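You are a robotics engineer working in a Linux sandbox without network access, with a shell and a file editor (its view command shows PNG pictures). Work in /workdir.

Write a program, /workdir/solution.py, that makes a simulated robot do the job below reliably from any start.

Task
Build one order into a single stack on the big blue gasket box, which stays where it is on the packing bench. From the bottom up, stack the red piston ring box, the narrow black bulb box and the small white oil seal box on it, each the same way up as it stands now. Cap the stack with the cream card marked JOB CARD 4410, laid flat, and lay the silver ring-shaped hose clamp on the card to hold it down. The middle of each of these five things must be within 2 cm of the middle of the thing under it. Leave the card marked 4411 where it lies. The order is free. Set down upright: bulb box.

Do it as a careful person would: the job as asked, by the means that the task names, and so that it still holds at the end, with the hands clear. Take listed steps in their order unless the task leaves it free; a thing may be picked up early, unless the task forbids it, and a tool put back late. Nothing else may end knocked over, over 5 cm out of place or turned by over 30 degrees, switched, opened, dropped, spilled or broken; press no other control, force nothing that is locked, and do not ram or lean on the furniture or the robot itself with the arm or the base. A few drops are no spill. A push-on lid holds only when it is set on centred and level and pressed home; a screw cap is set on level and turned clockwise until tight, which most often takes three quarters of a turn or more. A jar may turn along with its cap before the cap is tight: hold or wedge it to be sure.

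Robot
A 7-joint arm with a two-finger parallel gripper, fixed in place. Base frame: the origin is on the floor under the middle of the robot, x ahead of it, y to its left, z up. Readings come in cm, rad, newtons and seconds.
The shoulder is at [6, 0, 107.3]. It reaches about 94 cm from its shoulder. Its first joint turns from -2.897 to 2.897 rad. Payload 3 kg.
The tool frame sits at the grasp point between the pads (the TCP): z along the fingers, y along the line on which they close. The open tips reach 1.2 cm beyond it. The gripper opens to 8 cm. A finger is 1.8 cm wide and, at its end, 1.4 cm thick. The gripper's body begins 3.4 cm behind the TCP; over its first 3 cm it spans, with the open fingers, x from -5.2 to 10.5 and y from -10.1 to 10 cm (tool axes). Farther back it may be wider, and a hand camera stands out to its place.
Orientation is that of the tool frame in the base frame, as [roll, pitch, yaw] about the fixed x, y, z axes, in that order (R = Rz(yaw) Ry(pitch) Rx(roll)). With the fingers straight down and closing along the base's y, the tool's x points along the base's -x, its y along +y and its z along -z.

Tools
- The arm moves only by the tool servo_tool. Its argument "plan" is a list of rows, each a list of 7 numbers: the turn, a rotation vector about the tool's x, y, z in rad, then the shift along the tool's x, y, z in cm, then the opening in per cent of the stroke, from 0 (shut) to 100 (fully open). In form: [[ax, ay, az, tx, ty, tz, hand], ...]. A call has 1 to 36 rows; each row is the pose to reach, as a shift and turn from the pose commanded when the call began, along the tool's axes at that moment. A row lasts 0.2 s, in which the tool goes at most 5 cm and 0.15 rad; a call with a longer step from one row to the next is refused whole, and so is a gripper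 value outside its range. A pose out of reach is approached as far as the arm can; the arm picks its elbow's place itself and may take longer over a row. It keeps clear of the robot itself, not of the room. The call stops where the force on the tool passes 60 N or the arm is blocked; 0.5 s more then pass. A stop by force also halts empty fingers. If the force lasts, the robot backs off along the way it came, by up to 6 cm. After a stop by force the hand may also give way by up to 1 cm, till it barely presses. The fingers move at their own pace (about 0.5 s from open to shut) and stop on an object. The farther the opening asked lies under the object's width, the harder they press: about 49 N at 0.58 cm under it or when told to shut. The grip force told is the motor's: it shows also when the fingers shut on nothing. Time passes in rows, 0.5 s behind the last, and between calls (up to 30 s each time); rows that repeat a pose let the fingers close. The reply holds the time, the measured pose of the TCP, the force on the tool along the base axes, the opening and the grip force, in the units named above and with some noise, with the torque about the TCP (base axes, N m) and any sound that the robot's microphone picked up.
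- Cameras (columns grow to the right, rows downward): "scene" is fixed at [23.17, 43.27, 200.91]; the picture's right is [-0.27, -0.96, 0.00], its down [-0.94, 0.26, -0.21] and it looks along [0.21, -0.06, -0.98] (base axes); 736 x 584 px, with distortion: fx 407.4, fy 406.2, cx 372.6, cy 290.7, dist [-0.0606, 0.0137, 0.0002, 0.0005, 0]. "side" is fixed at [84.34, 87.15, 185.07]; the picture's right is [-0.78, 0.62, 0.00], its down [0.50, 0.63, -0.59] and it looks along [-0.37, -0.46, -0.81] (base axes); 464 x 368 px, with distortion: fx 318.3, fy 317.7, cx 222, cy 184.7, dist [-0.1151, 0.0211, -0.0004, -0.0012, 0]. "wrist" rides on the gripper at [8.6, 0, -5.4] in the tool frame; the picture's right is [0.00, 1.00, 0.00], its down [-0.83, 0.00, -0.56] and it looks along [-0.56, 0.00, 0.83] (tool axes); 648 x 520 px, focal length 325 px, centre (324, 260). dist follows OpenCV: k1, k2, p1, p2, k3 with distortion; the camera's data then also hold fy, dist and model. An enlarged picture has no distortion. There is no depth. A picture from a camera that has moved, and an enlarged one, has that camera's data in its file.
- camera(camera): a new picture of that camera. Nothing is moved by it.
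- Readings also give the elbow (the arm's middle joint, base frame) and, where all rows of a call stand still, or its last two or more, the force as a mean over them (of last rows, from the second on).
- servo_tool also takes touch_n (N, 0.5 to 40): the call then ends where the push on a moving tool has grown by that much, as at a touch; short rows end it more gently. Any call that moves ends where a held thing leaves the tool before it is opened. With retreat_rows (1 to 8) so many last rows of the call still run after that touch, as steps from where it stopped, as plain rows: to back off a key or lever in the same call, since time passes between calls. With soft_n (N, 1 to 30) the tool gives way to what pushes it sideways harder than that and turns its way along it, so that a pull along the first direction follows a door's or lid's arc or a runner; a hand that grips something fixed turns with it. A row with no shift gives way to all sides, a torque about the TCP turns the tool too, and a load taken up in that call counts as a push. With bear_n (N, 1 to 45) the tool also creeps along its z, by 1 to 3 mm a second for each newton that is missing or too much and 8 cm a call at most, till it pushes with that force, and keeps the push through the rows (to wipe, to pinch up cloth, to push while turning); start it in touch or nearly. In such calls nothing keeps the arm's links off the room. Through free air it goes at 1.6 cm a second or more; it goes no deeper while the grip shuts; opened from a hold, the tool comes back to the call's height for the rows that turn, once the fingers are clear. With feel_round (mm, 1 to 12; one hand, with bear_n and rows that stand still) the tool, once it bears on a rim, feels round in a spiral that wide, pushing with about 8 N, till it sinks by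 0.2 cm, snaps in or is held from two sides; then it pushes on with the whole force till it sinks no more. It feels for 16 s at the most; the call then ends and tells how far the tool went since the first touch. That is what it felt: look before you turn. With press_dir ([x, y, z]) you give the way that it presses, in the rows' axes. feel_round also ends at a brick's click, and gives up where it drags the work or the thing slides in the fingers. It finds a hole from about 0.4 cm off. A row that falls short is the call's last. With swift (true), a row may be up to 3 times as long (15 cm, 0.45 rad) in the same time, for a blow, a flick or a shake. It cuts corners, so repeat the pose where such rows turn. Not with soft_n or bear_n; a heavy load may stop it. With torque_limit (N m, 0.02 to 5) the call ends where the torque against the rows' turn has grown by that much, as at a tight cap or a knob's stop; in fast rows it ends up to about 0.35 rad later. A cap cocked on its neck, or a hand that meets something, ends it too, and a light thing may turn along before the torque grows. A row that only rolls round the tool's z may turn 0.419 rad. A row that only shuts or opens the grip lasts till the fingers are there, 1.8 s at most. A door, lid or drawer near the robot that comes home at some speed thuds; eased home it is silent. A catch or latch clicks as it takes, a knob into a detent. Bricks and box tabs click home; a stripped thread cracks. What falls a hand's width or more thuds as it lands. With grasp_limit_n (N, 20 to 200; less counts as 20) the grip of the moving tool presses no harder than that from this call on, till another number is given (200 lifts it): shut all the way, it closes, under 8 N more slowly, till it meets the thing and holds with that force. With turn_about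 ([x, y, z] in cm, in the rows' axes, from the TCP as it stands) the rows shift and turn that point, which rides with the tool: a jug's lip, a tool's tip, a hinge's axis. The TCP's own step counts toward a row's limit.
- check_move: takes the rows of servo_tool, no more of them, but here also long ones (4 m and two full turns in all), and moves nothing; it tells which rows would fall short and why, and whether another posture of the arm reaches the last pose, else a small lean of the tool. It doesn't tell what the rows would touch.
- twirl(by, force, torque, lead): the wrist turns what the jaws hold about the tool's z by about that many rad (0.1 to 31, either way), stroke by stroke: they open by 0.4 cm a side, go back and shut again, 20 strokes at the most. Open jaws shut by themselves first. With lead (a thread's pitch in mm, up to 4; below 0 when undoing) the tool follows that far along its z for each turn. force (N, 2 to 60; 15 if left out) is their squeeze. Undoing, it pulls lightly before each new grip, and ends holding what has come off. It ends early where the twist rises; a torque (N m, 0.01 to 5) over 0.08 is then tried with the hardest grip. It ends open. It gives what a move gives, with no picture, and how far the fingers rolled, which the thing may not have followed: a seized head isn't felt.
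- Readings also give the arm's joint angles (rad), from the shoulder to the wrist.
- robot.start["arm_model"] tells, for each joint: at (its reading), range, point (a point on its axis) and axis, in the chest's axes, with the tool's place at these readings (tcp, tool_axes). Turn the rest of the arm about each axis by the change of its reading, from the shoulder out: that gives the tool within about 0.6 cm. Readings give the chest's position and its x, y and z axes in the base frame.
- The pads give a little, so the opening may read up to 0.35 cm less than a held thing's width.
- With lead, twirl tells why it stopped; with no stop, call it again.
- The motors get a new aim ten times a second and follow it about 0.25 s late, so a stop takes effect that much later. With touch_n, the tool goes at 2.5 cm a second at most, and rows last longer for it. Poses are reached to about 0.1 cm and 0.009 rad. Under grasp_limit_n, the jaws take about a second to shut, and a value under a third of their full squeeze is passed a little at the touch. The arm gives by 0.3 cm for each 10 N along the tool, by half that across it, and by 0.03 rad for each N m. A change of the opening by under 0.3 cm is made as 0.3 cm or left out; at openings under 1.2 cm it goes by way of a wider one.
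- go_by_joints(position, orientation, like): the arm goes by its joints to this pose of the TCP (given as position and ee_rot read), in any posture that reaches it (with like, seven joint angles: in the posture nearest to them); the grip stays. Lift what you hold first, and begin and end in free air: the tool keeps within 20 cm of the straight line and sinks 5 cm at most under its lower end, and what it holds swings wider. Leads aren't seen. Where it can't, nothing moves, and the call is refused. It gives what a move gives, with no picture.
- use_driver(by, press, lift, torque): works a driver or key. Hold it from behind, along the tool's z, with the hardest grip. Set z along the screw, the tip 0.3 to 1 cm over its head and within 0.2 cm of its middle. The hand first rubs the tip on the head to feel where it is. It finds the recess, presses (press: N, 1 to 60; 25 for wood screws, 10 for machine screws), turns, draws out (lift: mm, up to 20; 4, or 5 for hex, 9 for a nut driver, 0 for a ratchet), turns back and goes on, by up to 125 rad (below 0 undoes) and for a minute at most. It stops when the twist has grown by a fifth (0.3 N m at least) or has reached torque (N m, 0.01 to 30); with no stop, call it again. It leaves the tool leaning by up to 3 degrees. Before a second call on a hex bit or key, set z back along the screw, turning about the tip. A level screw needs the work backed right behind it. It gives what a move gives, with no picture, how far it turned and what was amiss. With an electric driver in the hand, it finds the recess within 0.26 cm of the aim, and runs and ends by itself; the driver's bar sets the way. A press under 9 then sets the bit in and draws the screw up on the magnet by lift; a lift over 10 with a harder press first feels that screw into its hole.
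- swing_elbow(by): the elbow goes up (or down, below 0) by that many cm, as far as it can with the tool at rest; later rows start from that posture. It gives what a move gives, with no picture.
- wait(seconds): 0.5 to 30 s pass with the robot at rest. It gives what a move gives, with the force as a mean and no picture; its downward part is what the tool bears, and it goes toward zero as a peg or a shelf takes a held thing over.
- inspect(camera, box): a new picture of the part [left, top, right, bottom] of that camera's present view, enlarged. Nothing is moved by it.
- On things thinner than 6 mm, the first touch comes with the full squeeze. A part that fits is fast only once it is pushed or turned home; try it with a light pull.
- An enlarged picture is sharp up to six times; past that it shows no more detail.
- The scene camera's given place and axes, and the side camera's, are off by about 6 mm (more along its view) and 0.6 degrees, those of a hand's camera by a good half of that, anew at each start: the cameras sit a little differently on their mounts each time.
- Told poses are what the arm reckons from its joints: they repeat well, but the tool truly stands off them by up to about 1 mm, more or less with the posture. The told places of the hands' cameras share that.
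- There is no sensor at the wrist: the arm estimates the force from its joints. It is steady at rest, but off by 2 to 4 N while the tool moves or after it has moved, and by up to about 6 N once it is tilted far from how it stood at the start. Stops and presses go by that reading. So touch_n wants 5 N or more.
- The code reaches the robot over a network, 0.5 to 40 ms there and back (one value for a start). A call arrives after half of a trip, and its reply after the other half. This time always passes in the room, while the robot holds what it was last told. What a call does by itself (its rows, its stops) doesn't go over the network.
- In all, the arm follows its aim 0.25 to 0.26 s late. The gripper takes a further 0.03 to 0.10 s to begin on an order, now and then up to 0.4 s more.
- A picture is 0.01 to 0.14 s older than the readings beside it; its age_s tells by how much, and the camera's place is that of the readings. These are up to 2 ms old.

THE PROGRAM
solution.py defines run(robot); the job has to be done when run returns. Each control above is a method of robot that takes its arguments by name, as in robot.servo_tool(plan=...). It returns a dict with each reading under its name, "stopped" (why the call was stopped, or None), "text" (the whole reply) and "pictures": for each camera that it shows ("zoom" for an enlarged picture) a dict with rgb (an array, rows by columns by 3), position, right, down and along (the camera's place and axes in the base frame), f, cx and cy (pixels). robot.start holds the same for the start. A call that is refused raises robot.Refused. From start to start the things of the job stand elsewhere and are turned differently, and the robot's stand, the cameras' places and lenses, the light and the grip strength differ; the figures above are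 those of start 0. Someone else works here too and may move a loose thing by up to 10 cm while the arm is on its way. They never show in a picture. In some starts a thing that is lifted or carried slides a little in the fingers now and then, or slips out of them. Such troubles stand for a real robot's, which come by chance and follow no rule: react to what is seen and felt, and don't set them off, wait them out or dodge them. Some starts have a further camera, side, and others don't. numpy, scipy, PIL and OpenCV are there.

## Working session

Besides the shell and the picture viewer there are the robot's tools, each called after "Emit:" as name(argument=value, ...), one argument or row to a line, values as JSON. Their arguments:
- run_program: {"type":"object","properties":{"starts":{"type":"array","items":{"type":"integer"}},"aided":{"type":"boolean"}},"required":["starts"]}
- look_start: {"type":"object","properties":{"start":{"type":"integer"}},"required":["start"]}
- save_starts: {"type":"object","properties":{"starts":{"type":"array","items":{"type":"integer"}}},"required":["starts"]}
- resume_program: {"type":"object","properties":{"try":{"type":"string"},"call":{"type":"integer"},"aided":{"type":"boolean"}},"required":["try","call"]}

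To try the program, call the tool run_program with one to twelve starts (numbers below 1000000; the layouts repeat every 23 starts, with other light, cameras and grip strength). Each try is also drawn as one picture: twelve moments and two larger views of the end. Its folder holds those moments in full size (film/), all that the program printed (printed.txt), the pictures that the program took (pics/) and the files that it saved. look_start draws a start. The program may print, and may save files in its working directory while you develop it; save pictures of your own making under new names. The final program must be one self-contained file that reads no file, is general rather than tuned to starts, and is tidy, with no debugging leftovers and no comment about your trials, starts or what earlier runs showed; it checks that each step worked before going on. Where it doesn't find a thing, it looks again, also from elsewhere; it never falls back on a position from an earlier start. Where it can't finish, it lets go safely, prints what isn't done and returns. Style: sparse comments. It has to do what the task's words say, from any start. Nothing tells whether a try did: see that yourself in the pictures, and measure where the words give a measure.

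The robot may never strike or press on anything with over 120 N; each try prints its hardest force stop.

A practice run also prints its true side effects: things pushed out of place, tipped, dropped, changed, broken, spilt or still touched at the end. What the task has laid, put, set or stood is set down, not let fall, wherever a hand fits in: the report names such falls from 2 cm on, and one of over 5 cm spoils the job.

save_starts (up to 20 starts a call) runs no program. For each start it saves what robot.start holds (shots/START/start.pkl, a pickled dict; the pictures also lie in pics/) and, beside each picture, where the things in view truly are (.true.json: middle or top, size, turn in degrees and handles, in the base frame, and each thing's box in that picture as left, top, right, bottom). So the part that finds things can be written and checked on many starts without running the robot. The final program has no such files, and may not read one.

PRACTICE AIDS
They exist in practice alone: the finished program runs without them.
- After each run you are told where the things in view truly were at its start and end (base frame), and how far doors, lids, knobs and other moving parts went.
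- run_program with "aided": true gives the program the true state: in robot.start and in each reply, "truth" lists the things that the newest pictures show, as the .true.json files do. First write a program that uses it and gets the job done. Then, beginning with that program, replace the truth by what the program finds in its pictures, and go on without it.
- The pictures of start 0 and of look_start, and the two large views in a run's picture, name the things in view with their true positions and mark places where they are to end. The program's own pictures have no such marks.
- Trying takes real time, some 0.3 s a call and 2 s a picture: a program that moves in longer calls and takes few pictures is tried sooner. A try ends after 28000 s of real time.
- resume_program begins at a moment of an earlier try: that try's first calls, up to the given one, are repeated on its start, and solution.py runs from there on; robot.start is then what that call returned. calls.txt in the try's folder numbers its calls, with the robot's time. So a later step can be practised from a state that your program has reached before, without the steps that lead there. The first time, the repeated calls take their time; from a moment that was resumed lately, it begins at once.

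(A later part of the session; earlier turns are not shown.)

```bash
cd /workdir && cat src/01_geometry.py src/02_arm.py
```

```text
"""Stacks one order on the gasket box.

The piston ring box and the job card don't fit between the jaws where they lie: they are slid
part way over the bench's edge and taken by their faces. The rest is taken from above.
Lengths are in cm, angles in rad; poses are 4 x 4 matrices in the base frame.
"""
import itertools

import cv2
import numpy as np
from scipy.optimize import least_squares
from scipy.spatial.transform import Rotation

BLUE, RED, BULB, SEAL = "gasket box", "piston ring box", "bulb box", "oil seal box"
CARD, OTHER_CARD, CLAMP, CARTON = "job card 4410", "job card 4411", "hose clamp", "carton"
STACK = (BLUE, RED, BULB, SEAL, CARD, CLAMP)
SIZES = {BLUE: (20, 14, 3.5), RED: (10, 10, 3), BULB: (5, 4, 8), SEAL: (7, 7, 3),
         CARD: (12.7, 7.6, 0.05), OTHER_CARD: (12.7, 7.6, 0.05), CLAMP: (3.9, 3.9, 1.2),
         CARTON: (22, 30, 13)}

UP = np.array([0.0, 0.0, 1.0])
STROKE = 8.0
TIP = 1.2               # the fingertips' reach beyond the TCP
FINGER = 1.45           # a fingertip's thickness


class Setback(Exception):
    """A step didn't work out; it may be tried again after a new look."""


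# ---------------------------------------------------------------- geometry

def unit(v):
    return v / np.maximum(np.linalg.norm(v, axis=-1, keepdims=True), 1e-9)


def heading(angle):
    return np.stack([np.cos(angle), np.sin(angle), np.zeros_like(angle, float)], -1)


def azimuth(v):
    return np.arctan2(v[..., 1], v[..., 0])


def wrap(angle, period=2 * np.pi):
    return (angle + period / 2) % period - period / 2


def ramp(x, low, high):
    return np.clip((x - low) / (high - low), 0, 1)


def spin(vector):
    return Rotation.from_rotvec(vector).as_matrix()


def pose(position, rotation=np.eye(3)):
    position, rotation = np.asarray(position, float), np.asarray(rotation, float)
    T = np.zeros(np.broadcast_shapes(position.shape[:-1], rotation.shape[:-2]) + (4, 4))
    T[..., :3, :3], T[..., :3, 3], T[..., 3, 3] = rotation, position, 1
    return T


def flat(position, yaw):
    return pose(position, spin(np.multiply.outer(yaw, UP)))


def shifted(T, by):
    return pose(T[..., :3, 3] + by, T[..., :3, :3])


def carry_points(T, points):
    return points @ np.swapaxes(T[..., :3, :3], -1, -2) + T[..., None, :3, 3]


def axes(z, x):
    return np.stack([x, np.cross(z, x), z], -1)


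def fingers_down(side, lean=0.0):
    """The hand camera is on the side with that azimuth, and the fingers lean toward it."""
    h = heading(side)
    return axes(h * np.sin(lean) - UP * np.cos(lean), h * np.cos(lean) + UP * np.sin(lean))


def fingers_level(toward, side, dip=0.0):
    """One finger lies over the other; the camera is on the left (side 1) or right (-1)."""
    return axes(heading(toward) * np.cos(dip) - UP * np.sin(dip), heading(toward + side * np.pi / 2))


def gap(a, b):
    """Shift and turn from pose a to pose b, along a's axes."""
    d = np.linalg.inv(a) @ b
    return d[:3, 3], Rotation.from_matrix(d[:3, :3]).as_rotvec()


def route(poses, step, turn):
    """Poses at short steps along the straight legs from each of these to the next."""
    out = [poses[0]]
    for a, b in zip(poses, poses[1:]):
        d, w = gap(a, b)
        n = max(1, int(np.ceil(max(np.linalg.norm(d) / step, np.linalg.norm(w) / turn))))
        s = np.arange(1, n + 1)[:, None] / n
        out.extend(a @ pose(d * s, spin(w * s)))
    return np.array(out)


def grid(*ranges):
    return np.stack(np.meshgrid(*ranges, indexing="ij"), -1).reshape(-1, len(ranges))


class Box:
    def __init__(self, T, size):
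        self.T, self.size = T, np.array(size, float)

    middle = property(lambda self: self.T[:3, 3])
    yaw = property(lambda self: azimuth(self.T[:3, 0]))
    height = property(lambda self: np.abs(self.T[2, :3]) @ self.size)
    top = property(lambda self: self.middle[2] + self.height / 2)
    foot = property(lambda self: self.middle[2] - self.height / 2)

    def local(self, points):
        return (points - self.middle) @ self.T[:3, :3]

    def distance(self, points):
        d = np.abs(self.local(points)) - self.size / 2
        return np.linalg.norm(np.maximum(d, 0), axis=-1) + np.minimum(d.max(-1), 0)

    def inset(self, points):
        """How far points lie inside the outline, seen along the box's own z."""
        return (self.size[:2] / 2 - np.abs(self.local(points)[..., :2])).min(-1)

    def hides(self, eye, points, margin=0.25):
        start = self.local(eye)
        ray = self.local(points) - start + 1e-9
        half = self.size / 2 + [margin, margin, 0]
        a, b = (-half - start) / ray, (half - start) / ray
        enter, leave = np.minimum(a, b).max(-1), np.maximum(a, b).min(-1)
        return (enter < leave) & (enter > 0) & (enter < 0.995)

    def frame_points(self, step=1.5):
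        """Points along the twelve edges, in the box's own frame."""
        p = grid(*[np.linspace(-s / 2, s / 2, int(s / step) + 2) for s in self.size])
        return p[np.isclose(np.abs(p), self.size / 2).sum(1) >= 2]


class Bench:
    """Depth runs inward from the front edge, and side along it, to the left."""

    def __init__(self, facing, edge, z):
        self.facing, self.edge, self.z = facing, edge, z

    inward = property(lambda self: heading(self.facing))
    left = property(lambda self: heading(self.facing + np.pi / 2))

    def at(self, depth, side, height=0.0):
        outer = np.multiply.outer
        return outer(depth + self.edge, self.inward) + outer(side, self.left) + outer(self.z + height, UP)

    def depth(self, points):
        return points @ self.inward - self.edge

    def side(self, points):
        return points @ self.left

    def block(self, depth, top):
        """All that lies behind that depth and under that height."""
        return Box(flat(self.at(depth + 50, 0, top - 50), self.facing), (100, 400, 100))


# ---------------------------------------------------------------- the arm

def hand_balls(width):
    """Balls (x, y, z, radius) that fill the hand, in the tool frame."""
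    y = width / 2
    finger = [(x, y + dy, z, 0.2) for x in (-0.7, 0.7) for dy in (0.2, 1.25) for z in (-0.8, 1.0)]
    finger += [(0, y + 0.75, 0.2, 0.7), (0, y + 1.5, -1.9, 0.8), (0, y + 1.9, -3.0, 0.9)]
    balls = finger + [(x, -dy, z, r) for x, dy, z, r in finger]
    balls += [(x, dy, -4.4, 1.0) for x in (-1.2, 1.2) for dy in np.linspace(-9.2, 9.2, 11)]
    balls += [(0, dy, z, r) for z, r in ((-6.8, 2.6), (-9.8, 3.2)) for dy in np.linspace(-7.8, 7.8, 7)]
    balls += [(-4, dy, z, 1.3) for dy in (-0.8, 0.8) for z in (-5.0, -8.0)]
    balls += [(9, 0, -6.2, 2.4), (6, 0, -8.3, 1.2), (0, -5.5, -14, 3.8), (0, 8, -12, 2)]
    balls += [(0, 0, z, 5.0) for z in (-15, -19, -23)]
    return np.array(balls)


def room(points, radii, boxes):
    """The least clearance between balls (the last axis but one) and boxes."""
    return np.min([(box.distance(points) - radii).min(-1) for box in boxes], 0)


def hand_room(poses, width, boxes):
    balls = hand_balls(width)
    return room(carry_points(poses, balls[:, :3]), balls[:, 3], boxes)


class Kinematics:
    def __init__(self, start):
        model = start["arm_model"]
        chest = pose(start["chest position"], np.transpose(start["chest axes"]))
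        self.at = np.array(model["at"])
        self.low, self.high = np.transpose(model["range"])
        self.low[3] = 0.55                  # short of the stretched elbow
        self.points = carry_points(chest, np.array(model["point"]))
        self.axes = unit(np.array(model["axis"]) @ chest[:3, :3].T)
        self.cross = np.array([np.cross(np.eye(3), a) for a in self.axes])
        self.tool = chest @ pose(model["tcp"], np.transpose(model["tool_axes"]))
        self.shoulder = self.points[0]

    def forward(self, q):
        """Tool poses, and the joints' points and axes, for rows of joint angles."""
        R, t, points, directions = np.tile(np.eye(3), (len(q), 1, 1)), 0, [], []
        for point, axis, K, angle in zip(self.points, self.axes, self.cross, (q - self.at).T):
            points.append(R @ point + t)
            directions.append(R @ axis)
            angle = angle[:, None, None]
            R = R @ (np.eye(3) + np.sin(angle) * K + (1 - np.cos(angle)) * (K @ K))
            t = points[-1] - R @ point
        return pose(t, R) @ self.tool, np.stack(points, 1), np.stack(directions, 1)

    def _offset(self, q):
        return (2 * q - self.low - self.high) / (self.high - self.low)

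    def solve(self, goals, q, rounds, ease=0.1):
        """Joint angles near q for these poses, and whether they reach them."""
        for k in range(rounds):
            T, points, directions = self.forward(q)
            turn = Rotation.from_matrix(goals[..., :3, :3] @ T[:, :3, :3].transpose(0, 2, 1))
            error = np.c_[(goals[..., :3, 3] - T[:, :3, 3]) / 30, turn.as_rotvec()]
            Jt = np.concatenate([np.cross(directions, T[:, None, :3, 3] - points) / 30, directions], 2)
            J = Jt.transpose(0, 2, 1)
            pull = -ease * self._offset(q)[..., None] ** 5 * (k < rounds - 3)
            dq = (Jt @ np.linalg.solve(J @ Jt + 1e-3 * np.eye(6), error[..., None] - J @ pull) + pull)[..., 0]
            q = np.clip(q + dq / np.maximum(1, 2 * np.abs(dq).max(1, keepdims=True)), self.low, self.high)
        return q, np.linalg.norm(error, axis=1) < 0.005

    def strain(self, q, boxes):
        """The cost of postures: joints near their stops, a low elbow, links near the boxes."""
        joints = self.forward(q)[1]
        elbow, wrist = joints[:, 3], joints[:, 4]
        links = elbow[:, None] + (wrist - elbow)[:, None] * np.linspace(0, 1, 7)[:, None]
        clear = room(links, 8.0, boxes)
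        cost = 3 * (self._offset(q) ** 12).sum(1) + ramp(elbow[:, 2] - self.shoulder[2], 22, 0)
        cost += ramp(q[:, 1], 0, -1) + ramp(clear, 5, 0)
        return np.where(clear > 0, cost, np.inf)

    def seeds(self, goal):
        toward = azimuth(goal[:3, 3] - self.shoulder)
        bends = (0.0,) if goal[2, 2] < -0.6 else (-1.8, 1.8)
        return [[toward - swing - 0.3 * bend, 0.4, swing, 1.9, bend, 1.2, roll]
                for swing in (-0.5, 0, 0.5) for bend in bends for roll in (-2.7, -0.8, 1.1)]

    def follow(self, paths, boxes, start=None):
        """For each path of tool poses: the cost of its worst posture, and the posture to begin in."""
        trials = [(i, q) for i, path in enumerate(paths)
                  for q in (self.seeds(path[0]) if start is None else [start])]
        which, q = np.array([i for i, _ in trials]), np.array([q for _, q in trials])
        length = max(len(path) for path in paths)
        padded = np.array([[*path, *[path[-1]] * (length - len(path))] for path in paths])
        worst, first = np.zeros(len(q)), None
        for k in range(length):
            fresh = k == 0 and start is None
            q, reached = self.solve(padded[which, k], q, *((40, 0.1) if fresh else (6, 0.02)))
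            first = q if first is None else first
            worst = np.maximum(worst, self.strain(q, boxes))
            keep = reached & np.isfinite(worst)
            which, q, worst, first = which[keep], q[keep], worst[keep], first[keep]
            if not len(q):
                break
        costs, postures = np.full(len(paths), np.inf), np.zeros((len(paths), 7))
        for k in np.argsort(-worst):
            costs[which[k]], postures[which[k]] = worst[k], first[k]
        return costs, postures

    def choose(self, options, boxes, start=None, near=None):
        """The options (cost, poses, anything) that the arm can follow, best first, with postures."""
        options, found = sorted(options, key=lambda option: option[0]), []
        for k in range(0, len(options), 24):
            batch = options[k:k + 24]
            if found and batch[0][0] + 0.3 > found[0][0]:
                break
            costs, postures = self.follow([route(option[1], 6, 0.25) for option in batch], boxes, start)
            if near is not None:
                costs += 0.05 * np.abs(postures - near).sum(1)
            found += [(option[0] + cost, option[1], option[2], q)
                      for option, cost, q in zip(batch, costs, postures) if np.isfinite(cost)]
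            found.sort(key=lambda option: option[0])
        return found


def percent(width):
    return float(np.clip(100 * width / STROKE, 0, 100))


class Arm:
    """The robot's controls, in poses and cm."""

    def __init__(self, robot):
        self.robot, self.reading, self.opening = robot, robot.start, robot.start["width"]

    joints = property(lambda self: np.array(self.reading["joint angles"]))
    width = property(lambda self: self.reading["width"])
    squeeze = property(lambda self: self.reading["grasp_force"])

    @property
    def pose(self):
        return pose(self.reading["position"], Rotation.from_euler("xyz", self.reading["ee_rot"]).as_matrix())

    def _rows(self, poses):
        here = self.pose
        return [[*w.tolist(), *d.tolist(), percent(self.opening)] for d, w in (gap(here, T) for T in poses)]

    def move(self, *poses, step=3.0, turn=0.12, **options):
        """Goes through the poses; returns why it was stopped on the way, or None."""
        path = route([self.pose, *poses], step, turn)[1:]
        count = min(35, int(2.5 / turn))
        while len(path):
            part, path = path[:count], path[count:]
            rows = self._rows(route([self.pose, *part], 4.9, 0.145)[1:36])
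            self.reading = self.robot.servo_tool(plan=rows + rows[-1:], **options)
            if self.reading["stopped"]:
                return self.reading["stopped"]
        return None

    def can_follow(self, *poses):
        rows = self._rows(route([self.pose, *poses], 12, 0.4)[1:37])
        return "would fall short" not in self.robot.check_move(plan=rows)

    def swing(self, T, posture):
        """Goes by the joints; returns whether it arrived."""
        angles = Rotation.from_matrix(T[:3, :3]).as_euler("xyz")
        try:
            self.reading = self.robot.go_by_joints(position=T[:3, 3].tolist(), orientation=angles.tolist(),
                                                   like=posture.tolist())
        except self.robot.Refused:
            return False
        return self.is_at(T, 1.0)

    def is_at(self, T, within):
        d, w = gap(self.pose, T)
        return np.linalg.norm(d) < within and np.linalg.norm(w) < 0.05

    def jaws(self, width, rows=3, via=None, **options):
        self.opening = width
        widths = ([] if via is None else [via]) + [width] * rows
        self.reading = self.robot.servo_tool(plan=[[0] * 6 + [percent(w)] for w in widths], **options)

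    def pinch(self, width, force):
        """Closes on a light carton of about that width until it feels that force; returns whether it does.

        The jaws only make strokes of whole millimetres, three at least, and a millimetre too far
        dents the carton. So they back off and come in again until a stroke would end a hair
        further in than the last one.
        """
        free, wide, misses = width + 0.2, self.opening, 0
        self.jaws(wide, rows=1, grasp_limit_n=200)
        for _ in range(60):
            self.jaws(free + 0.45, rows=2, via=wide)
            step = 0.1 if free > width + 0.15 else min(0.06 + 0.003 * misses, 0.1)
            end = self.width - 0.1 * np.floor((self.width - free + step) / 0.1)
            misses += 1
            if end < min(free - 0.015, self.width - 0.25):
                self.jaws(end, rows=3)
                if self.squeeze > force:
                    return True
                free, misses = (end + self.width) / 2, 0
                if free < width - 0.4:
                    break
        return False

    def rest(self):
        self.reading = self.robot.wait(seconds=0.5)

    def picture(self, camera):
        return self.robot.camera(camera=camera)["pictures"][camera]
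```

```bash
cd /workdir && cat src/06_plans.py && cat dev/wrap.py
```

```text
# ---------------------------------------------------------------- planning
# A plan is a list of options (cost, poses, details) for Kinematics.choose.

OVERHANG_DEPTH = 2.0    # how far inside the edge a thing's middle stays when it is slid out
TILT = 0.85             # of the piston ring box as it is set down on its far edge
DIAGONAL = np.arctan2(SIZES[CARD][1], SIZES[CARD][0])
LEANS = (0, 0.2, 0.4, 0.55, 0.7, -0.2, -0.4, -0.55)


def backed(T, by):
    return shifted(T, -by * T[:3, 2])


def lifted(T, z, shoulder):
    """The pose at that height, drawn in as far as the arm's reach asks for."""
    wrist = backed(T, 21)[:3, 3] - shoulder
    rise, radius = z - T[2, 3], np.hypot(*wrist[:2])
    allowed = np.sqrt(max(np.linalg.norm(wrist), 70) ** 2 - (wrist[2] + rise) ** 2)
    return shifted(T, UP * rise - heading(azimuth(wrist)) * max(0, radius - allowed))


def load_room(poses, box, boxes):
    """Clearance of a box whose frame takes these poses."""
    return room(carry_points(poses, box.frame_points()), 0, boxes)


def grips_from_above(scene, name):
    """Options: hover and grip; details: the opening and the width expected."""
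    box, options = scene.boxes[name], []
    obstacles = [other for other in scene.obstacles(name) if other.top > box.foot + 0.3]
    floor = [scene.bench.block(-100, box.foot - scene.bench.z)]
    if name == CLAMP:
        ways = [(box.yaw + turn + k * np.pi, box.size[0], abs(turn)) for k in (0, 1) for turn in (0, -0.3, 0.3, -0.55, 0.55)]
    else:
        ways = [(box.yaw + k * np.pi / 2, box.size[1 - k % 2], 0) for k in range(4)]
    for (side, width, cost), lean, spare in itertools.product(ways, LEANS, (2.4, 1.2)):
        opening = min(STROKE, width + spare)
        if opening < width + 0.5 or (spare < 2 and opening == STROKE):
            continue
        T = pose([*box.middle[:2], box.top - 2.1 + 1.5 * abs(lean)], fingers_down(side, lean))
        T = shifted(T, UP * max(0, (0.15 if name == CLAMP else 0.45) - hand_room(T, opening, floor)))
        hover = backed(T, (box.top + 4.5 - T[2, 3]) / np.cos(lean))
        clear = min(hand_room(route([hover, T, shifted(T, 5 * UP)], 1.5, 1), opening, obstacles).min(), 2)
        if clear > 0.3:
            options.append((cost + 1.2 * abs(lean) + 0.8 * (2 - clear) + 0.4 * (spare < 2), [hover, T], (opening, width)))
    return options


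def grips_by_faces(scene, name, box, towards):
    """Options: view, approach and grip of a thing that overhangs; details: the opening and the width."""
    opening, options = 3.2 if name == CARD else 6.6, []
    obstacles = scene.obstacles(name)
    shifts = grid(np.arange(3.2, 7, 0.2), np.arange(-2, 2.1, 0.5) if name == CARD else (0,))
    for toward, side in itertools.product(towards, (1, -1)):
        places = box.middle + 0.15 * UP - shifts @ [heading(toward), heading(toward + np.pi / 2)]
        poses = pose(places, fingers_level(toward, side))
        bite = box.inset(carry_points(poses, np.array([[-0.6, 0, 0.6], [0.6, 0, 0.6]]))).min(1)
        clear = np.minimum(hand_room(poses, opening, obstacles + [box]), hand_room(poses, box.size[2] + 0.5, obstacles))
        if name == CARD:
            costs = 2 * ramp(bite, 1.4, 0.4) + 0.2 * np.abs(shifts[:, 1]) + 2 * ramp(shifts[:, 0], 5.6, 4.8)
        else:
            costs = 2 * ramp(bite, 2.0, 0.8) + 2 * wrap(toward - box.yaw, np.pi / 2) ** 2
        costs = np.where((bite > (0.4 if name == CARD else 0.8)) & (clear > 0.25), costs + ramp(clear, 0.45, 0.25) / 2, np.inf)
        if np.isfinite(costs.min()):
            T = poses[costs.argmin()]
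            path = [shifted(backed(T, 5), 6 * UP), backed(T, 5), T]
            if hand_room(route(path, 2, 1), opening, obstacles).min() > 0.25:
                options.append((costs.min(), path, (opening, box.size[2])))
    return options


def slide_way(scene, name, goal):
    """The cheapest free way for the thing over the bench to that pose, as (cost, poses), or None."""
    bench, box = scene.bench, scene.boxes[name]
    obstacles = scene.others(name) + scene.clutter
    least = min(0.7, load_room(box.T, box, obstacles) - 0.15)
    (d0, d1), (s0, s1) = (measure(np.array([box.middle, goal[:3, 3]])) for measure in (bench.depth, bench.side))
    turn, ways = wrap(azimuth(goal[:3, 0]) - box.yaw), []
    for depth, side, share in (((d0 + d1) / 2, (s0 + s1) / 2, 0.5), ((d0 + d1) / 2, s0, 0), (min(d0, d1 + 6), s0, 0),
                               (d0, s1, 0), ((d0 + d1) / 2, s1, 0), (min(d0, d1 + 3), s0, 0.7)):
        way = [box.T, flat(bench.at(depth, side, box.size[2] / 2), box.yaw + share * turn), goal]
        clear = load_room(route(way, 1.0, 0.1), box, obstacles)
        if clear.min() > least:
            legs = np.linalg.norm(np.diff([T[:3, 3] for T in way], axis=0), axis=1)
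            twist = abs(turn) * max(share / (legs[0] + 1), (1 - share) / (legs[1] + 1))
            ways.append((0.02 * legs.sum() + 8 * twist + 0.8 * ramp(clear[2:], 2.5, 0.3).max(initial=0), way))
    return min(ways, key=lambda way: way[0], default=None)


def slides(scene, name):
    """Options: the grip that would follow at the edge; details: the thing's way there."""
    bench, box, options = scene.bench, scene.boxes[name], []
    for toward, shift in itertools.product(bench.facing + np.arange(-0.45, 0.5, 0.15), np.arange(-12, 15, 3)):
        if name == CARD:
            turn = min((wrap(toward + way * DIAGONAL - box.yaw, np.pi) for way in (-1, 1)), key=abs)
        else:
            turn = wrap(toward - box.yaw, np.pi / 2)
        for share in (1, 0.5):
            goal = flat(bench.at(OVERHANG_DEPTH, bench.side(box.middle) + shift, box.size[2] / 2), box.yaw + share * turn)
            way = slide_way(scene, name, goal)
            for cost, poses, _ in grips_by_faces(scene, name, Box(goal, box.size), [toward]) if way else ():
                options.append((cost + way[0], poses, way[1]))
    return options


def drags(scene, name, way):
    """Options: hover, then the hand's way with both fingertips on the thing; details: the opening."""
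    box, options = scene.boxes[name], []
    obstacles = [other for other in scene.obstacles(name) if other.top > box.top]
    for side, lean in itertools.product(box.yaw + np.arange(16) * np.pi / 8, LEANS):
        R = fingers_down(side, lean)
        T = pose(box.middle + UP * box.size[2] / 2 - R @ [-0.8 * np.sign(lean), 0, TIP], R)
        for opening in np.arange(STROKE, 2, -0.5):
            if box.inset(carry_points(T, grid((-0.9, 0.9), (-opening / 2 - 1.3, opening / 2 + 1.3), (TIP,)))).min() > 0.25:
                break
        hand_way = [step @ np.linalg.inv(box.T) @ T for step in way]
        path = [shifted(T, 4 * UP), *hand_way, shifted(hand_way[-1], 4 * UP)]
        clear = min(hand_room(route(path, 3, 0.3), opening, obstacles).min(), 2)
        if clear > 0.4:
            across = abs(hand_way[-1][:3, 1] @ scene.bench.inward)
            options.append((1.2 * abs(lean) + 0.6 * (2 - clear) + 0.15 * (STROKE - opening) + 0.5 * across, path, opening))
    return options


def crossing(scene, name, hold, width, start, end, shoulder):
    """The lowest free way for a held thing from one hand pose to above another, or None."""
    box, obstacles = scene.boxes[name], scene.obstacles(name)
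    for z in max(start[2, 3] + 2.5, end[2, 3] + 2.5) + np.arange(0, 22, 2):
        up = shifted(start, UP * min(z - start[2, 3], 4))
        way = [up, lifted(start, z, shoulder), lifted(end, z, shoulder), shifted(end, 2.5 * UP)]
        poses = route(way[1:], 2.5, 0.2)
        if min(hand_room(poses, width, obstacles).min(), load_room(poses @ hold, box, obstacles).min()) > 1.5:
            return way
    return None


def tilted_landing(box, hold, spot, toward, top):
    """Hand poses that rest the box on its far edge, let its near edge down on the lower finger, and leave."""
    ahead = np.linalg.inv(hold)[:3, 2]
    yaw = toward - np.round(azimuth(ahead) / (np.pi / 2)) * np.pi / 2
    length = abs(flat(np.zeros(3), yaw)[:3, :3].T @ heading(toward)) @ box.size
    pivot = np.array([*spot[:2], top]) + heading(toward) * length / 2

    def tipped(angle):
        return pose(pivot, spin(heading(toward + np.pi / 2) * angle)) @ pose(-pivot)

    lying = flat([*spot[:2], top + box.size[2] / 2], yaw)
    touch = tipped(TILT) @ lying @ np.linalg.inv(hold)
    near_edge = (pivot - heading(toward) * length)[None]
    sagged = TILT - np.arcsin((STROKE - box.size[2]) / 2 / length)
    floor = [Box(pose([*spot[:2], top - 50]), (24, 24, 100))]
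    poses = [touch]
    for angle in np.arange(sagged, 0, -0.01):
        T = shifted(touch, (carry_points(tipped(angle), near_edge) - carry_points(tipped(sagged), near_edge))[0])
        if hand_room(T, STROKE, floor) < 0.35:
            break
        poses.append(T)
    away = shifted(poses[-1], -heading(toward) * 4.5)
    return [touch, poses[len(poses) // 2], poses[-1], away, shifted(away, 6 * UP - heading(toward))]
# dev harness: runs the sources with logging (log.txt, views.pkl)
import glob,pickle,time,traceback,warnings
warnings.filterwarnings('ignore')
for _f in sorted(glob.glob('/workdir/src/0*.py')): exec(compile(open(_f).read(),_f,'exec'))
np.set_printoptions(precision=2,suppress=True,linewidth=200)
_NAMES={'piston ring box':RED,'gasket set box':BLUE,'bulb box':BULB,'oil seal box':SEAL,'job card':CARD,'hose clamp':CLAMP}
_L=open('log.txt','w'); _V=[]; _N=[0]; _T={}; _C=[None]
def log(*a): print(*a,file=_L,flush=True)
class Spy:
    def __init__(s,r): s.r=r; s.start=r.start; s.Refused=r.Refused; s.last=None
    def __getattr__(s,k):
        def f(**kw):
            _N[0]+=1; o=getattr(s.r,k)(**kw); s.last=o
            if k in('servo_tool','go_by_joints'):
                tt=[f"T{t['centre']} y{t['yaw']:.0f} t{t['tilt']}" for t in o.get('truth',[]) if _NAMES.get(t['name'])==_C[0]][:1] if k=='servo_tool' else []
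                ex={a:b for a,b in kw.items() if a not in('plan','position','orientation','like','press_dir')}
                log(f'   #{_N[0]} {k[:5]} t={o["clock"]:.0f} n={len(kw.get("plan",[]))} p={np.array(o["position"])} F={np.array(o["force"]).round(0)} w={o["width"]:.2f} g={o["grasp_force"]:.0f}',*tt,*[f'{a[:5]}={b}' for a,b in ex.items()],('STOP '+str(o['stopped']).replace('the force on the tool changed by as much as was asked','touch').split('; the commanded')[0]) if o['stopped'] else '',*[l for l in o['text'].split('\n') if 'sound' in l.lower() or 'heard' in l.lower()])
            if k=='check_move' and 'would fall short' in o: log('   check:',o['text'][:300])
            if k=='camera' and 'truth' in o:
                _T.clear()
                for t in o['truth']:
                    n=_NAMES.get(t['name'])
                    if n: _T.setdefault(n,t)
            return o
        return f
def _trace(cls,name):
    g=getattr(cls,name)
    def f(self,*a,**k):
        log(name,*[x for x in a if isinstance(x,str)])
        if name in('stack','park'): _C[0]=a[0]
        return g(self,*a,**k)
    setattr(cls,name,f)
for _n in ('stack','slide_out','take','carry','let_go','locate','last_look','park','recover','nudge','stand_up','put_back'):
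    if hasattr(Job,_n): _trace(Job,_n)
_ch=Job.choose
def _choose(self,options,*a,**k):
    t=time.time(); r=_ch(self,options,*a,**k)
    if len(options) and len(options[0][1])>2: log(f'   choose {len(options)} -> {len(r)}',r and f'cost {r[0][0]:.2f} (least {min(o[0] for o in options):.2f}) q {r[0][3]}',f'{time.time()-t:.1f}s')
    return r
Job.choose=_choose
_vw=Scene.view
def _view(self,*a,**k):
    pic=self.arm.picture; box=[]
    self.arm.picture=lambda c:(box.append(pic(c)),box[-1])[1]
    v=_vw(self,*a,**k); del self.arm.picture
    p=dict(box[0]); p['rgb']=_N[0]
    _V.append(dict(n=_N[0],pic=p,tool=self.arm.pose,width=self.arm.width,mount=self.mount,bench=vars(self.bench).copy(),boxes={n:(b.T,b.size) for n,b in self.boxes.items()},truth=dict(_T),wood=v.wood))
    log(f'   #{_N[0]} view'); return v
Scene.view=_view
_be=Scene.best
def _best(self,name,views,*a,**k):
    b=_be(self,name,views,*a,**k); t=_T.get(name)
    if len(views)==1:
        e=None if b is None or not t else b.middle-t['centre']+(.4*heading(np.radians(t['yaw'])) if name==CLAMP else 0)
        if b is None or (e is not None and np.linalg.norm(e)>.3): log('   SEE',name,'NONE' if b is None else f'{b.middle} yaw {np.degrees(b.yaw):.0f} err {e}','truth',t and (t['centre'],t['yaw'],t['tilt']))
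    return b
Scene.best=_best
_print=print
def print(*a,**k):
    if 'file' not in k: _print('>>',*a,file=_L,flush=True)
    _print(*a,**k)
_run=run
def run(robot):
    t=time.process_time()
    try: _run(Spy(robot))
    except Exception: log(traceback.format_exc()); _print(traceback.format_exc()[-700:])
    finally: pickle.dump(_V,open('seen.pkl','wb')); log('cpu',round(time.process_time()-t))
```

```bash
cd /workdir && cat src/07_job.py
```

```text
# ---------------------------------------------------------------- the job

CENTRED = 1.3           # a thing farther than this from the middle of its support is put right
GRIP_FORCE = 200


class Job:
    def __init__(self, robot):
        self.arm, self.kinematics = Arm(robot), Kinematics(robot.start)
        self.shoulder = self.kinematics.shoulder
        bench = rough_bench(View(robot.start["pictures"]["scene"]), self.shoulder, self.shoulder[2] - 19)
        self.scene, self.bench = Scene(self.arm, bench), bench
        self.held, self.hold, self.held_width = None, None, 0.0

    # -- getting about

    def choose(self, options, from_here=False):
        boxes = self.scene.room_for_arm() + self.scene.others(self.held)
        if from_here:
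            options = [(cost, [self.arm.pose, *poses], details) for cost, poses, details in options]
            return [(cost, poses[1:], details, q) for cost, poses, details, q
                    in self.kinematics.choose(options, boxes, start=self.arm.joints)]
        return self.kinematics.choose(options, boxes, near=self.arm.joints)

    def aloft(self, T):
        """The pose above, from which the arm may swing freely."""
        return lifted(T, max(T[2, 3], self.bench.z + 28 + 9 * abs(T[2, 1])), self.shoulder)

    def rise(self):
        here = self.arm.pose
        if self.aloft(here)[2, 3] > here[2, 3] + 1:
            self.arm.move(shifted(here, UP * min(5, self.aloft(here)[2, 3] - here[2, 3])), self.aloft(here))

    def approach(self, options, what):
        """Takes the best option that the arm can follow, and goes to its first pose."""
        obstacles = self.scene.obstacles(self.held)
        options = [(cost, [self.aloft(poses[0]), *poses], details) for cost, poses, details in options]
        self.rise()
        for _, poses, details, posture in self.choose(options)[:6]:
            if hand_room(route(poses[:2], 3, 1), STROKE, obstacles).min() < 0.5:
                continue
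            if self.arm.swing(poses[0], posture) and self.arm.can_follow(*poses[1:]):
                return poses[1:], details
        raise Setback(f"no way to {what}")

    def go(self, *poses, **options):
        stopped = self.arm.move(*poses, **options)
        if stopped or not self.arm.is_at(poses[-1], 0.8):
            raise Setback(f"a move was cut short ({stopped or 'out of reach'})")

    def feel(self, T, step):
        """Goes toward T until it touches something; returns whether it did."""
        before = None
        while self.arm.move(T, step=step, touch_n=6):
            here = self.arm.pose[:3, 3]
            if np.linalg.norm(T[:3, 3] - here) < 1.1 or (before is not None and np.linalg.norm(here - before) < 0.4):
                return True
            before = here
        return False

    # -- looking

    def look_from(self, eyes):
        """A view from the best of the options (cost, camera's place, tool's axes)."""
        self.approach([(cost, [pose(eye - R @ CAMERA, R)], None) for cost, eye, R in eyes], "a lookout")
        self.arm.rest()
        return self.scene.view()

    def look_at(self, point, height=38):
        outward, eyes = azimuth(point - self.shoulder), []
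        for back, turn, lean in itertools.product((0, 5, 10, 16), np.arange(8) * np.pi / 4, (0.25, 0.5, 0.75)):
            eye = np.array([*point[:2], max(self.bench.z + height, point[2] + 26)]) - heading(outward) * back
            R = fingers_down(outward + turn, lean)
            ray = (point - eye) @ R
            slant = np.arctan2(-ray[0], ray[2])
            if 0.05 < slant < 0.65 and abs(ray[1]) < 0.4 * ray[2]:
                eyes.append((0.08 * back + abs(slant - 0.35), eye, R))
        return self.look_from(eyes)

    def sweep(self, stations):
        """Views from over the bench's front: (side, height, camera's side of the hand, lean) each."""
        middle = self.bench.side(self.shoulder)
        return [self.look_from([(0.05 * back, self.bench.at(8 - back, middle + side, height),
                                 fingers_down(self.bench.facing + turn, lean)) for back in range(0, 20, 3)])
                for side, height, turn, lean in stations]

    def survey(self):
        self.arm.opening = 0.4
        self.arm.move(shifted(self.arm.pose, 2 * UP))
        self.scene.measure(self.sweep([(0, 36, np.pi, 0), (-12, 36, -np.pi / 2, 0.2), (16, 36, np.pi / 2, 0.2),
                                       (36, 42, 0, 0.68), (0, 42, 0, 0.68), (-36, 42, 0, 0.68)]))

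    def locate(self, name):
        """Looks where the thing was last seen, then over the whole bench."""
        scene = self.scene
        if name in scene.boxes:
            view = self.look_at(scene.boxes[name].middle)
            found = scene.track(name, view)
            scene.refresh(view, but=name)
            if found:
                return
        for side in (0, 22, -22, 42, -42):
            view, = self.sweep([(side, 44, 0, 0.75)])
            scene.refresh(view, but=name)
            if scene.find(name, [view], view.eye, 45):
                return
        raise Setback(f"the {name} isn't found")

    def last_look(self, name):
        """How the thing's pose differs from the one planned for, as a transform."""
        old = self.scene.boxes[name]
        view = self.scene.view()
        if not self.scene.confirm(name, view):
            raise Setback(f"the {name} is no longer where it was")
        new = self.scene.boxes[name]
        turn = 0 if name == CLAMP else wrap(new.yaw - old.yaw, np.pi / 2)
        if abs(turn) > 0.15:
            raise Setback(f"the {name} has been turned")
        self.scene.boxes[name] = Box(flat(new.middle, old.yaw + turn), new.size)
        return self.scene.boxes[name].T @ np.linalg.inv(old.T)

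    # -- handling

    def slide_out(self, name):
        """Presses two fingertips on the thing and draws it part way over the edge."""
        for _, _, way, _ in self.choose(slides(self.scene, name))[:5]:
            options = drags(self.scene, name, way)
            if self.choose(options):
                break
        else:
            raise Setback(f"no free way to the edge for the {name}")
        poses, self.arm.opening = self.approach(options, f"slide the {name}")
        self.go(poses[0])
        change = self.last_look(name)
        start = change @ poses[1]
        self.go(shifted(start, 1.2 * UP), step=1.0, touch_n=10)
        if not self.feel(shifted(start, -0.8 * UP), 0.2) or abs(self.arm.pose[2, 3] - start[2, 3]) > 0.7:
            raise Setback(f"the top of the {name} isn't felt")
        path = [shifted(T, UP * (self.arm.pose[2, 3] - T[2, 3])) for T in poses[2:-1]]
        stopped = self.arm.move(*path, step=0.8, turn=0.05, bear_n=8, press_dir=(-UP @ start[:3, :3]).tolist())
        self.arm.move(shifted(self.arm.pose, 4 * UP), step=1.0)
        self.scene.boxes[name] = Box(way[-1], self.scene.boxes[name].size)
        if stopped:
            raise Setback(f"the {name} stuck on its way ({stopped})")

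    def take(self, name, options):
        poses, (self.arm.opening, width) = self.approach(options, f"take the {name}")
        self.go(poses[0])
        change = self.last_look(name)
        poses = [change @ T for T in poses]
        if len(poses) == 2:
            self.go(poses[0])
        else:
            self.go(poses[1], step=1.5)
        if self.feel(poses[-1], 0.5):
            self.arm.move(poses[-2], step=1.0)
            raise Setback(f"the fingers met something at the {name}")
        if name == BULB:
            self.arm.pinch(width)
        else:
            self.arm.jaws(0, rows=7, grasp_limit_n=GRIP_FORCE)
        self.held, self.held_width = name, width
        self.hold = np.linalg.inv(self.arm.pose) @ self.scene.boxes[name].T
        self.hold[1, 3] = 0
        self.check_hold()

    def check_hold(self):
        if self.held == CARD:
            holding = 0.015 < self.arm.width < 0.4
        else:
            holding = abs(self.arm.width - self.held_width + 0.1) < 0.55
        if not holding:
            raise Setback(f"the {self.held} isn't in the hand")

    def carry(self, landings):
        """Brings the held thing above the first pose of the best landing (cost, poses); returns its poses."""
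        scene, name, here, options = self.scene, self.held, self.arm.pose, []
        for cost, poses in landings:
            way = crossing(scene, name, self.hold, self.arm.width, here, poses[0], self.shoulder)
            if way:
                turn = np.linalg.norm(gap(here, poses[0])[1])
                options.append((cost + 0.25 * turn + 0.03 * (way[1][2, 3] - poses[0][2, 3]), way + poses, len(way)))
        for _, poses, count, _ in self.choose(options, from_here=True)[:6]:
            if self.arm.can_follow(*poses):
                self.go(poses[0], step=1.0)
                self.check_hold()
                self.go(*poses[1:count], step=2.5, turn=0.1)
                self.check_hold()
                return poses[count:]
        raise Setback(f"no way to carry the {name}")

    def let_go(self, opening, box):
        self.arm.jaws(opening, rows=5)
        self.scene.boxes[self.held], self.held = box, None

    def set_down(self, spot, level, wanted_yaw=None):
        """Sets down a thing that is held from above."""
        box, landings = self.scene.boxes[self.held], []
        obstacles = [other for other in self.scene.obstacles(self.held) if other.top > level + 0.3]
        opening = min(STROKE, self.held_width + 2.4)
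        for yaw in (box.yaw if wanted_yaw is None else wanted_yaw) + np.arange(16) * np.pi / 8:
            T = flat([*spot[:2], level + box.size[2] / 2], yaw) @ np.linalg.inv(self.hold)
            poses = [T, backed(T, 6)]
            clear = hand_room(np.array(poses), opening, obstacles).min()
            if clear > 0.5:
                askew = 0 if wanted_yaw is None else 3 * abs(wrap(yaw - wanted_yaw, np.pi / 2))
                landings.append((askew + ramp(clear, 3, 0), poses))
        T, _ = self.carry(landings)
        self.feel(T, 0.15)
        self.check_hold()
        self.let_go(opening, Box(T @ self.hold, box.size))
        self.go(backed(self.arm.pose, 6), step=1.0)

    def tilt_down(self, under):
        """Sets down the box that is held by its faces."""
        box, landings = self.scene.boxes[self.held], []
        for toward in self.bench.facing + np.arange(-1.2, 1.3, 0.15):
            poses = tilted_landing(box, self.hold, under.middle, toward, under.top)
            clear = hand_room(np.array(poses), STROKE, [x for x in self.scene.obstacles(self.held) if x is not under]).min()
            if clear > 0.8 and hand_room(np.array(poses[1:]), STROKE, [under]).min() > 0.2:
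                landings.append((ramp(clear, 3, 0), poses))
        poses = self.carry(landings)
        if not self.feel(shifted(poses[0], -0.8 * UP), 0.15):
            raise Setback(f"nothing is felt under the {self.held}")
        self.check_hold()
        lying = Box(flat([*under.middle[:2], under.top + box.size[2] / 2], azimuth((poses[0] @ self.hold)[:3, 0])), box.size)
        self.let_go(STROKE, lying)
        self.go(*poses[1:4], step=0.5)
        self.go(poses[4])

    def card_landings(self, under, hold):
        """Options for laying the card: the lower finger has to stay beside the box under it."""
        obstacles, landings = self.scene.obstacles(CARD), []
        for toward, back in itertools.product(self.bench.facing + np.arange(-1.3, 1.35, 0.1), (0, 0.3, 0.6, 0.9)):
            card = flat([*under.middle[:2], under.top + 0.25], toward - azimuth(np.linalg.inv(hold)[:3, 2]))
            T = shifted(card @ np.linalg.inv(hold), -heading(toward) * back)
            clear = min(hand_room(T, 0.1, obstacles), hand_room(np.array([T, backed(T, 5)]), 2.4, obstacles).min())
            if clear > 0.35:
                landings.append((1.5 * back + 2 * ramp(clear, 0.8, 0.35), [T, backed(T, 5)]))
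        return landings

    def lay_card(self, under):
        T, away = self.carry(self.card_landings(under, self.hold))
        self.feel(T, 0.25)
        self.let_go(2.4, Box(shifted(T @ self.hold, -0.22 * UP), self.scene.boxes[CARD].size))
        self.go(away, step=0.7)

    def card_approach(self, spot, level):
        """The direction from which the level hand comes to that place most easily."""
        options = [(0, [pose([*(spot - heading(toward) * 5.5)[:2], level], fingers_level(toward, side))], toward)
                   for toward in self.bench.facing + np.arange(-1.2, 0.1, 0.15) for side in (1, -1)]
        found = self.choose(options[:24])
        return found[0][2] if found else None

    def by_faces(self, name):
        towards = self.bench.facing + np.arange(-0.7, 0.71, 0.1)
        for _ in range(3):
            options = grips_by_faces(self.scene, name, self.scene.boxes[name], towards)
            if any(cost < 3.5 for cost, *_ in self.choose(options)):
                return self.take(name, options)
            self.slide_out(name)
            self.locate(name)
        raise Setback(f"the {name} doesn't come over the edge")

    def park(self, name):
        """Moves a thing out of the card's way."""
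        scene, bench = self.scene, self.bench
        self.locate(name)
        spots = grid(np.arange(6, 24, 2), bench.side(scene.boxes[CARD].middle) + np.arange(-40, -14, 2))
        spots = bench.at(spots[:, 0], spots[:, 1], 0.3)
        clear = np.min([box.distance(spots) for box in scene.others(name) + scene.clutter], 0)
        spot = spots[np.argmax(np.minimum(clear, 10) - 0.05 * np.linalg.norm(spots - self.shoulder, axis=1))]
        self.take(name, grips_from_above(scene, name))
        self.set_down(spot, bench.z)

    def stack(self, name):
        scene = self.scene
        self.locate(name)
        if name == CARD and not self.choose(slides(scene, CARD)):
            self.park(CLAMP)
            self.locate(name)
        if name in (RED, CARD):
            self.by_faces(name)
        else:
            self.take(name, grips_from_above(scene, name))
        under = scene.boxes[STACK[STACK.index(name) - 1]]
        if name == RED:
            self.tilt_down(under)
        elif name == CARD:
            self.lay_card(under)
        else:
            self.set_down(under.middle, under.top, self.card_approach(under.middle, under.top + 3) if name == SEAL else None)
        self.locate(name)

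    def recover(self):
        if self.held:
            self.let_go(STROKE, self.scene.boxes[self.held])
        self.arm.move(backed(self.arm.pose, 4), step=1.0)

    def undone(self):
        return [name for name in STACK[1:] if self.scene.offset(name) > CENTRED]

    def work(self):
        self.survey()
        for _ in range(9):
            if not self.undone():
                break
            try:
                self.stack(self.undone()[0])
            except Setback as setback:
                print(f"Trying again: {setback}.")
                self.recover()
        self.rise()
        print("Not done:", self.undone())


def run(robot):
    Job(robot).work()
```

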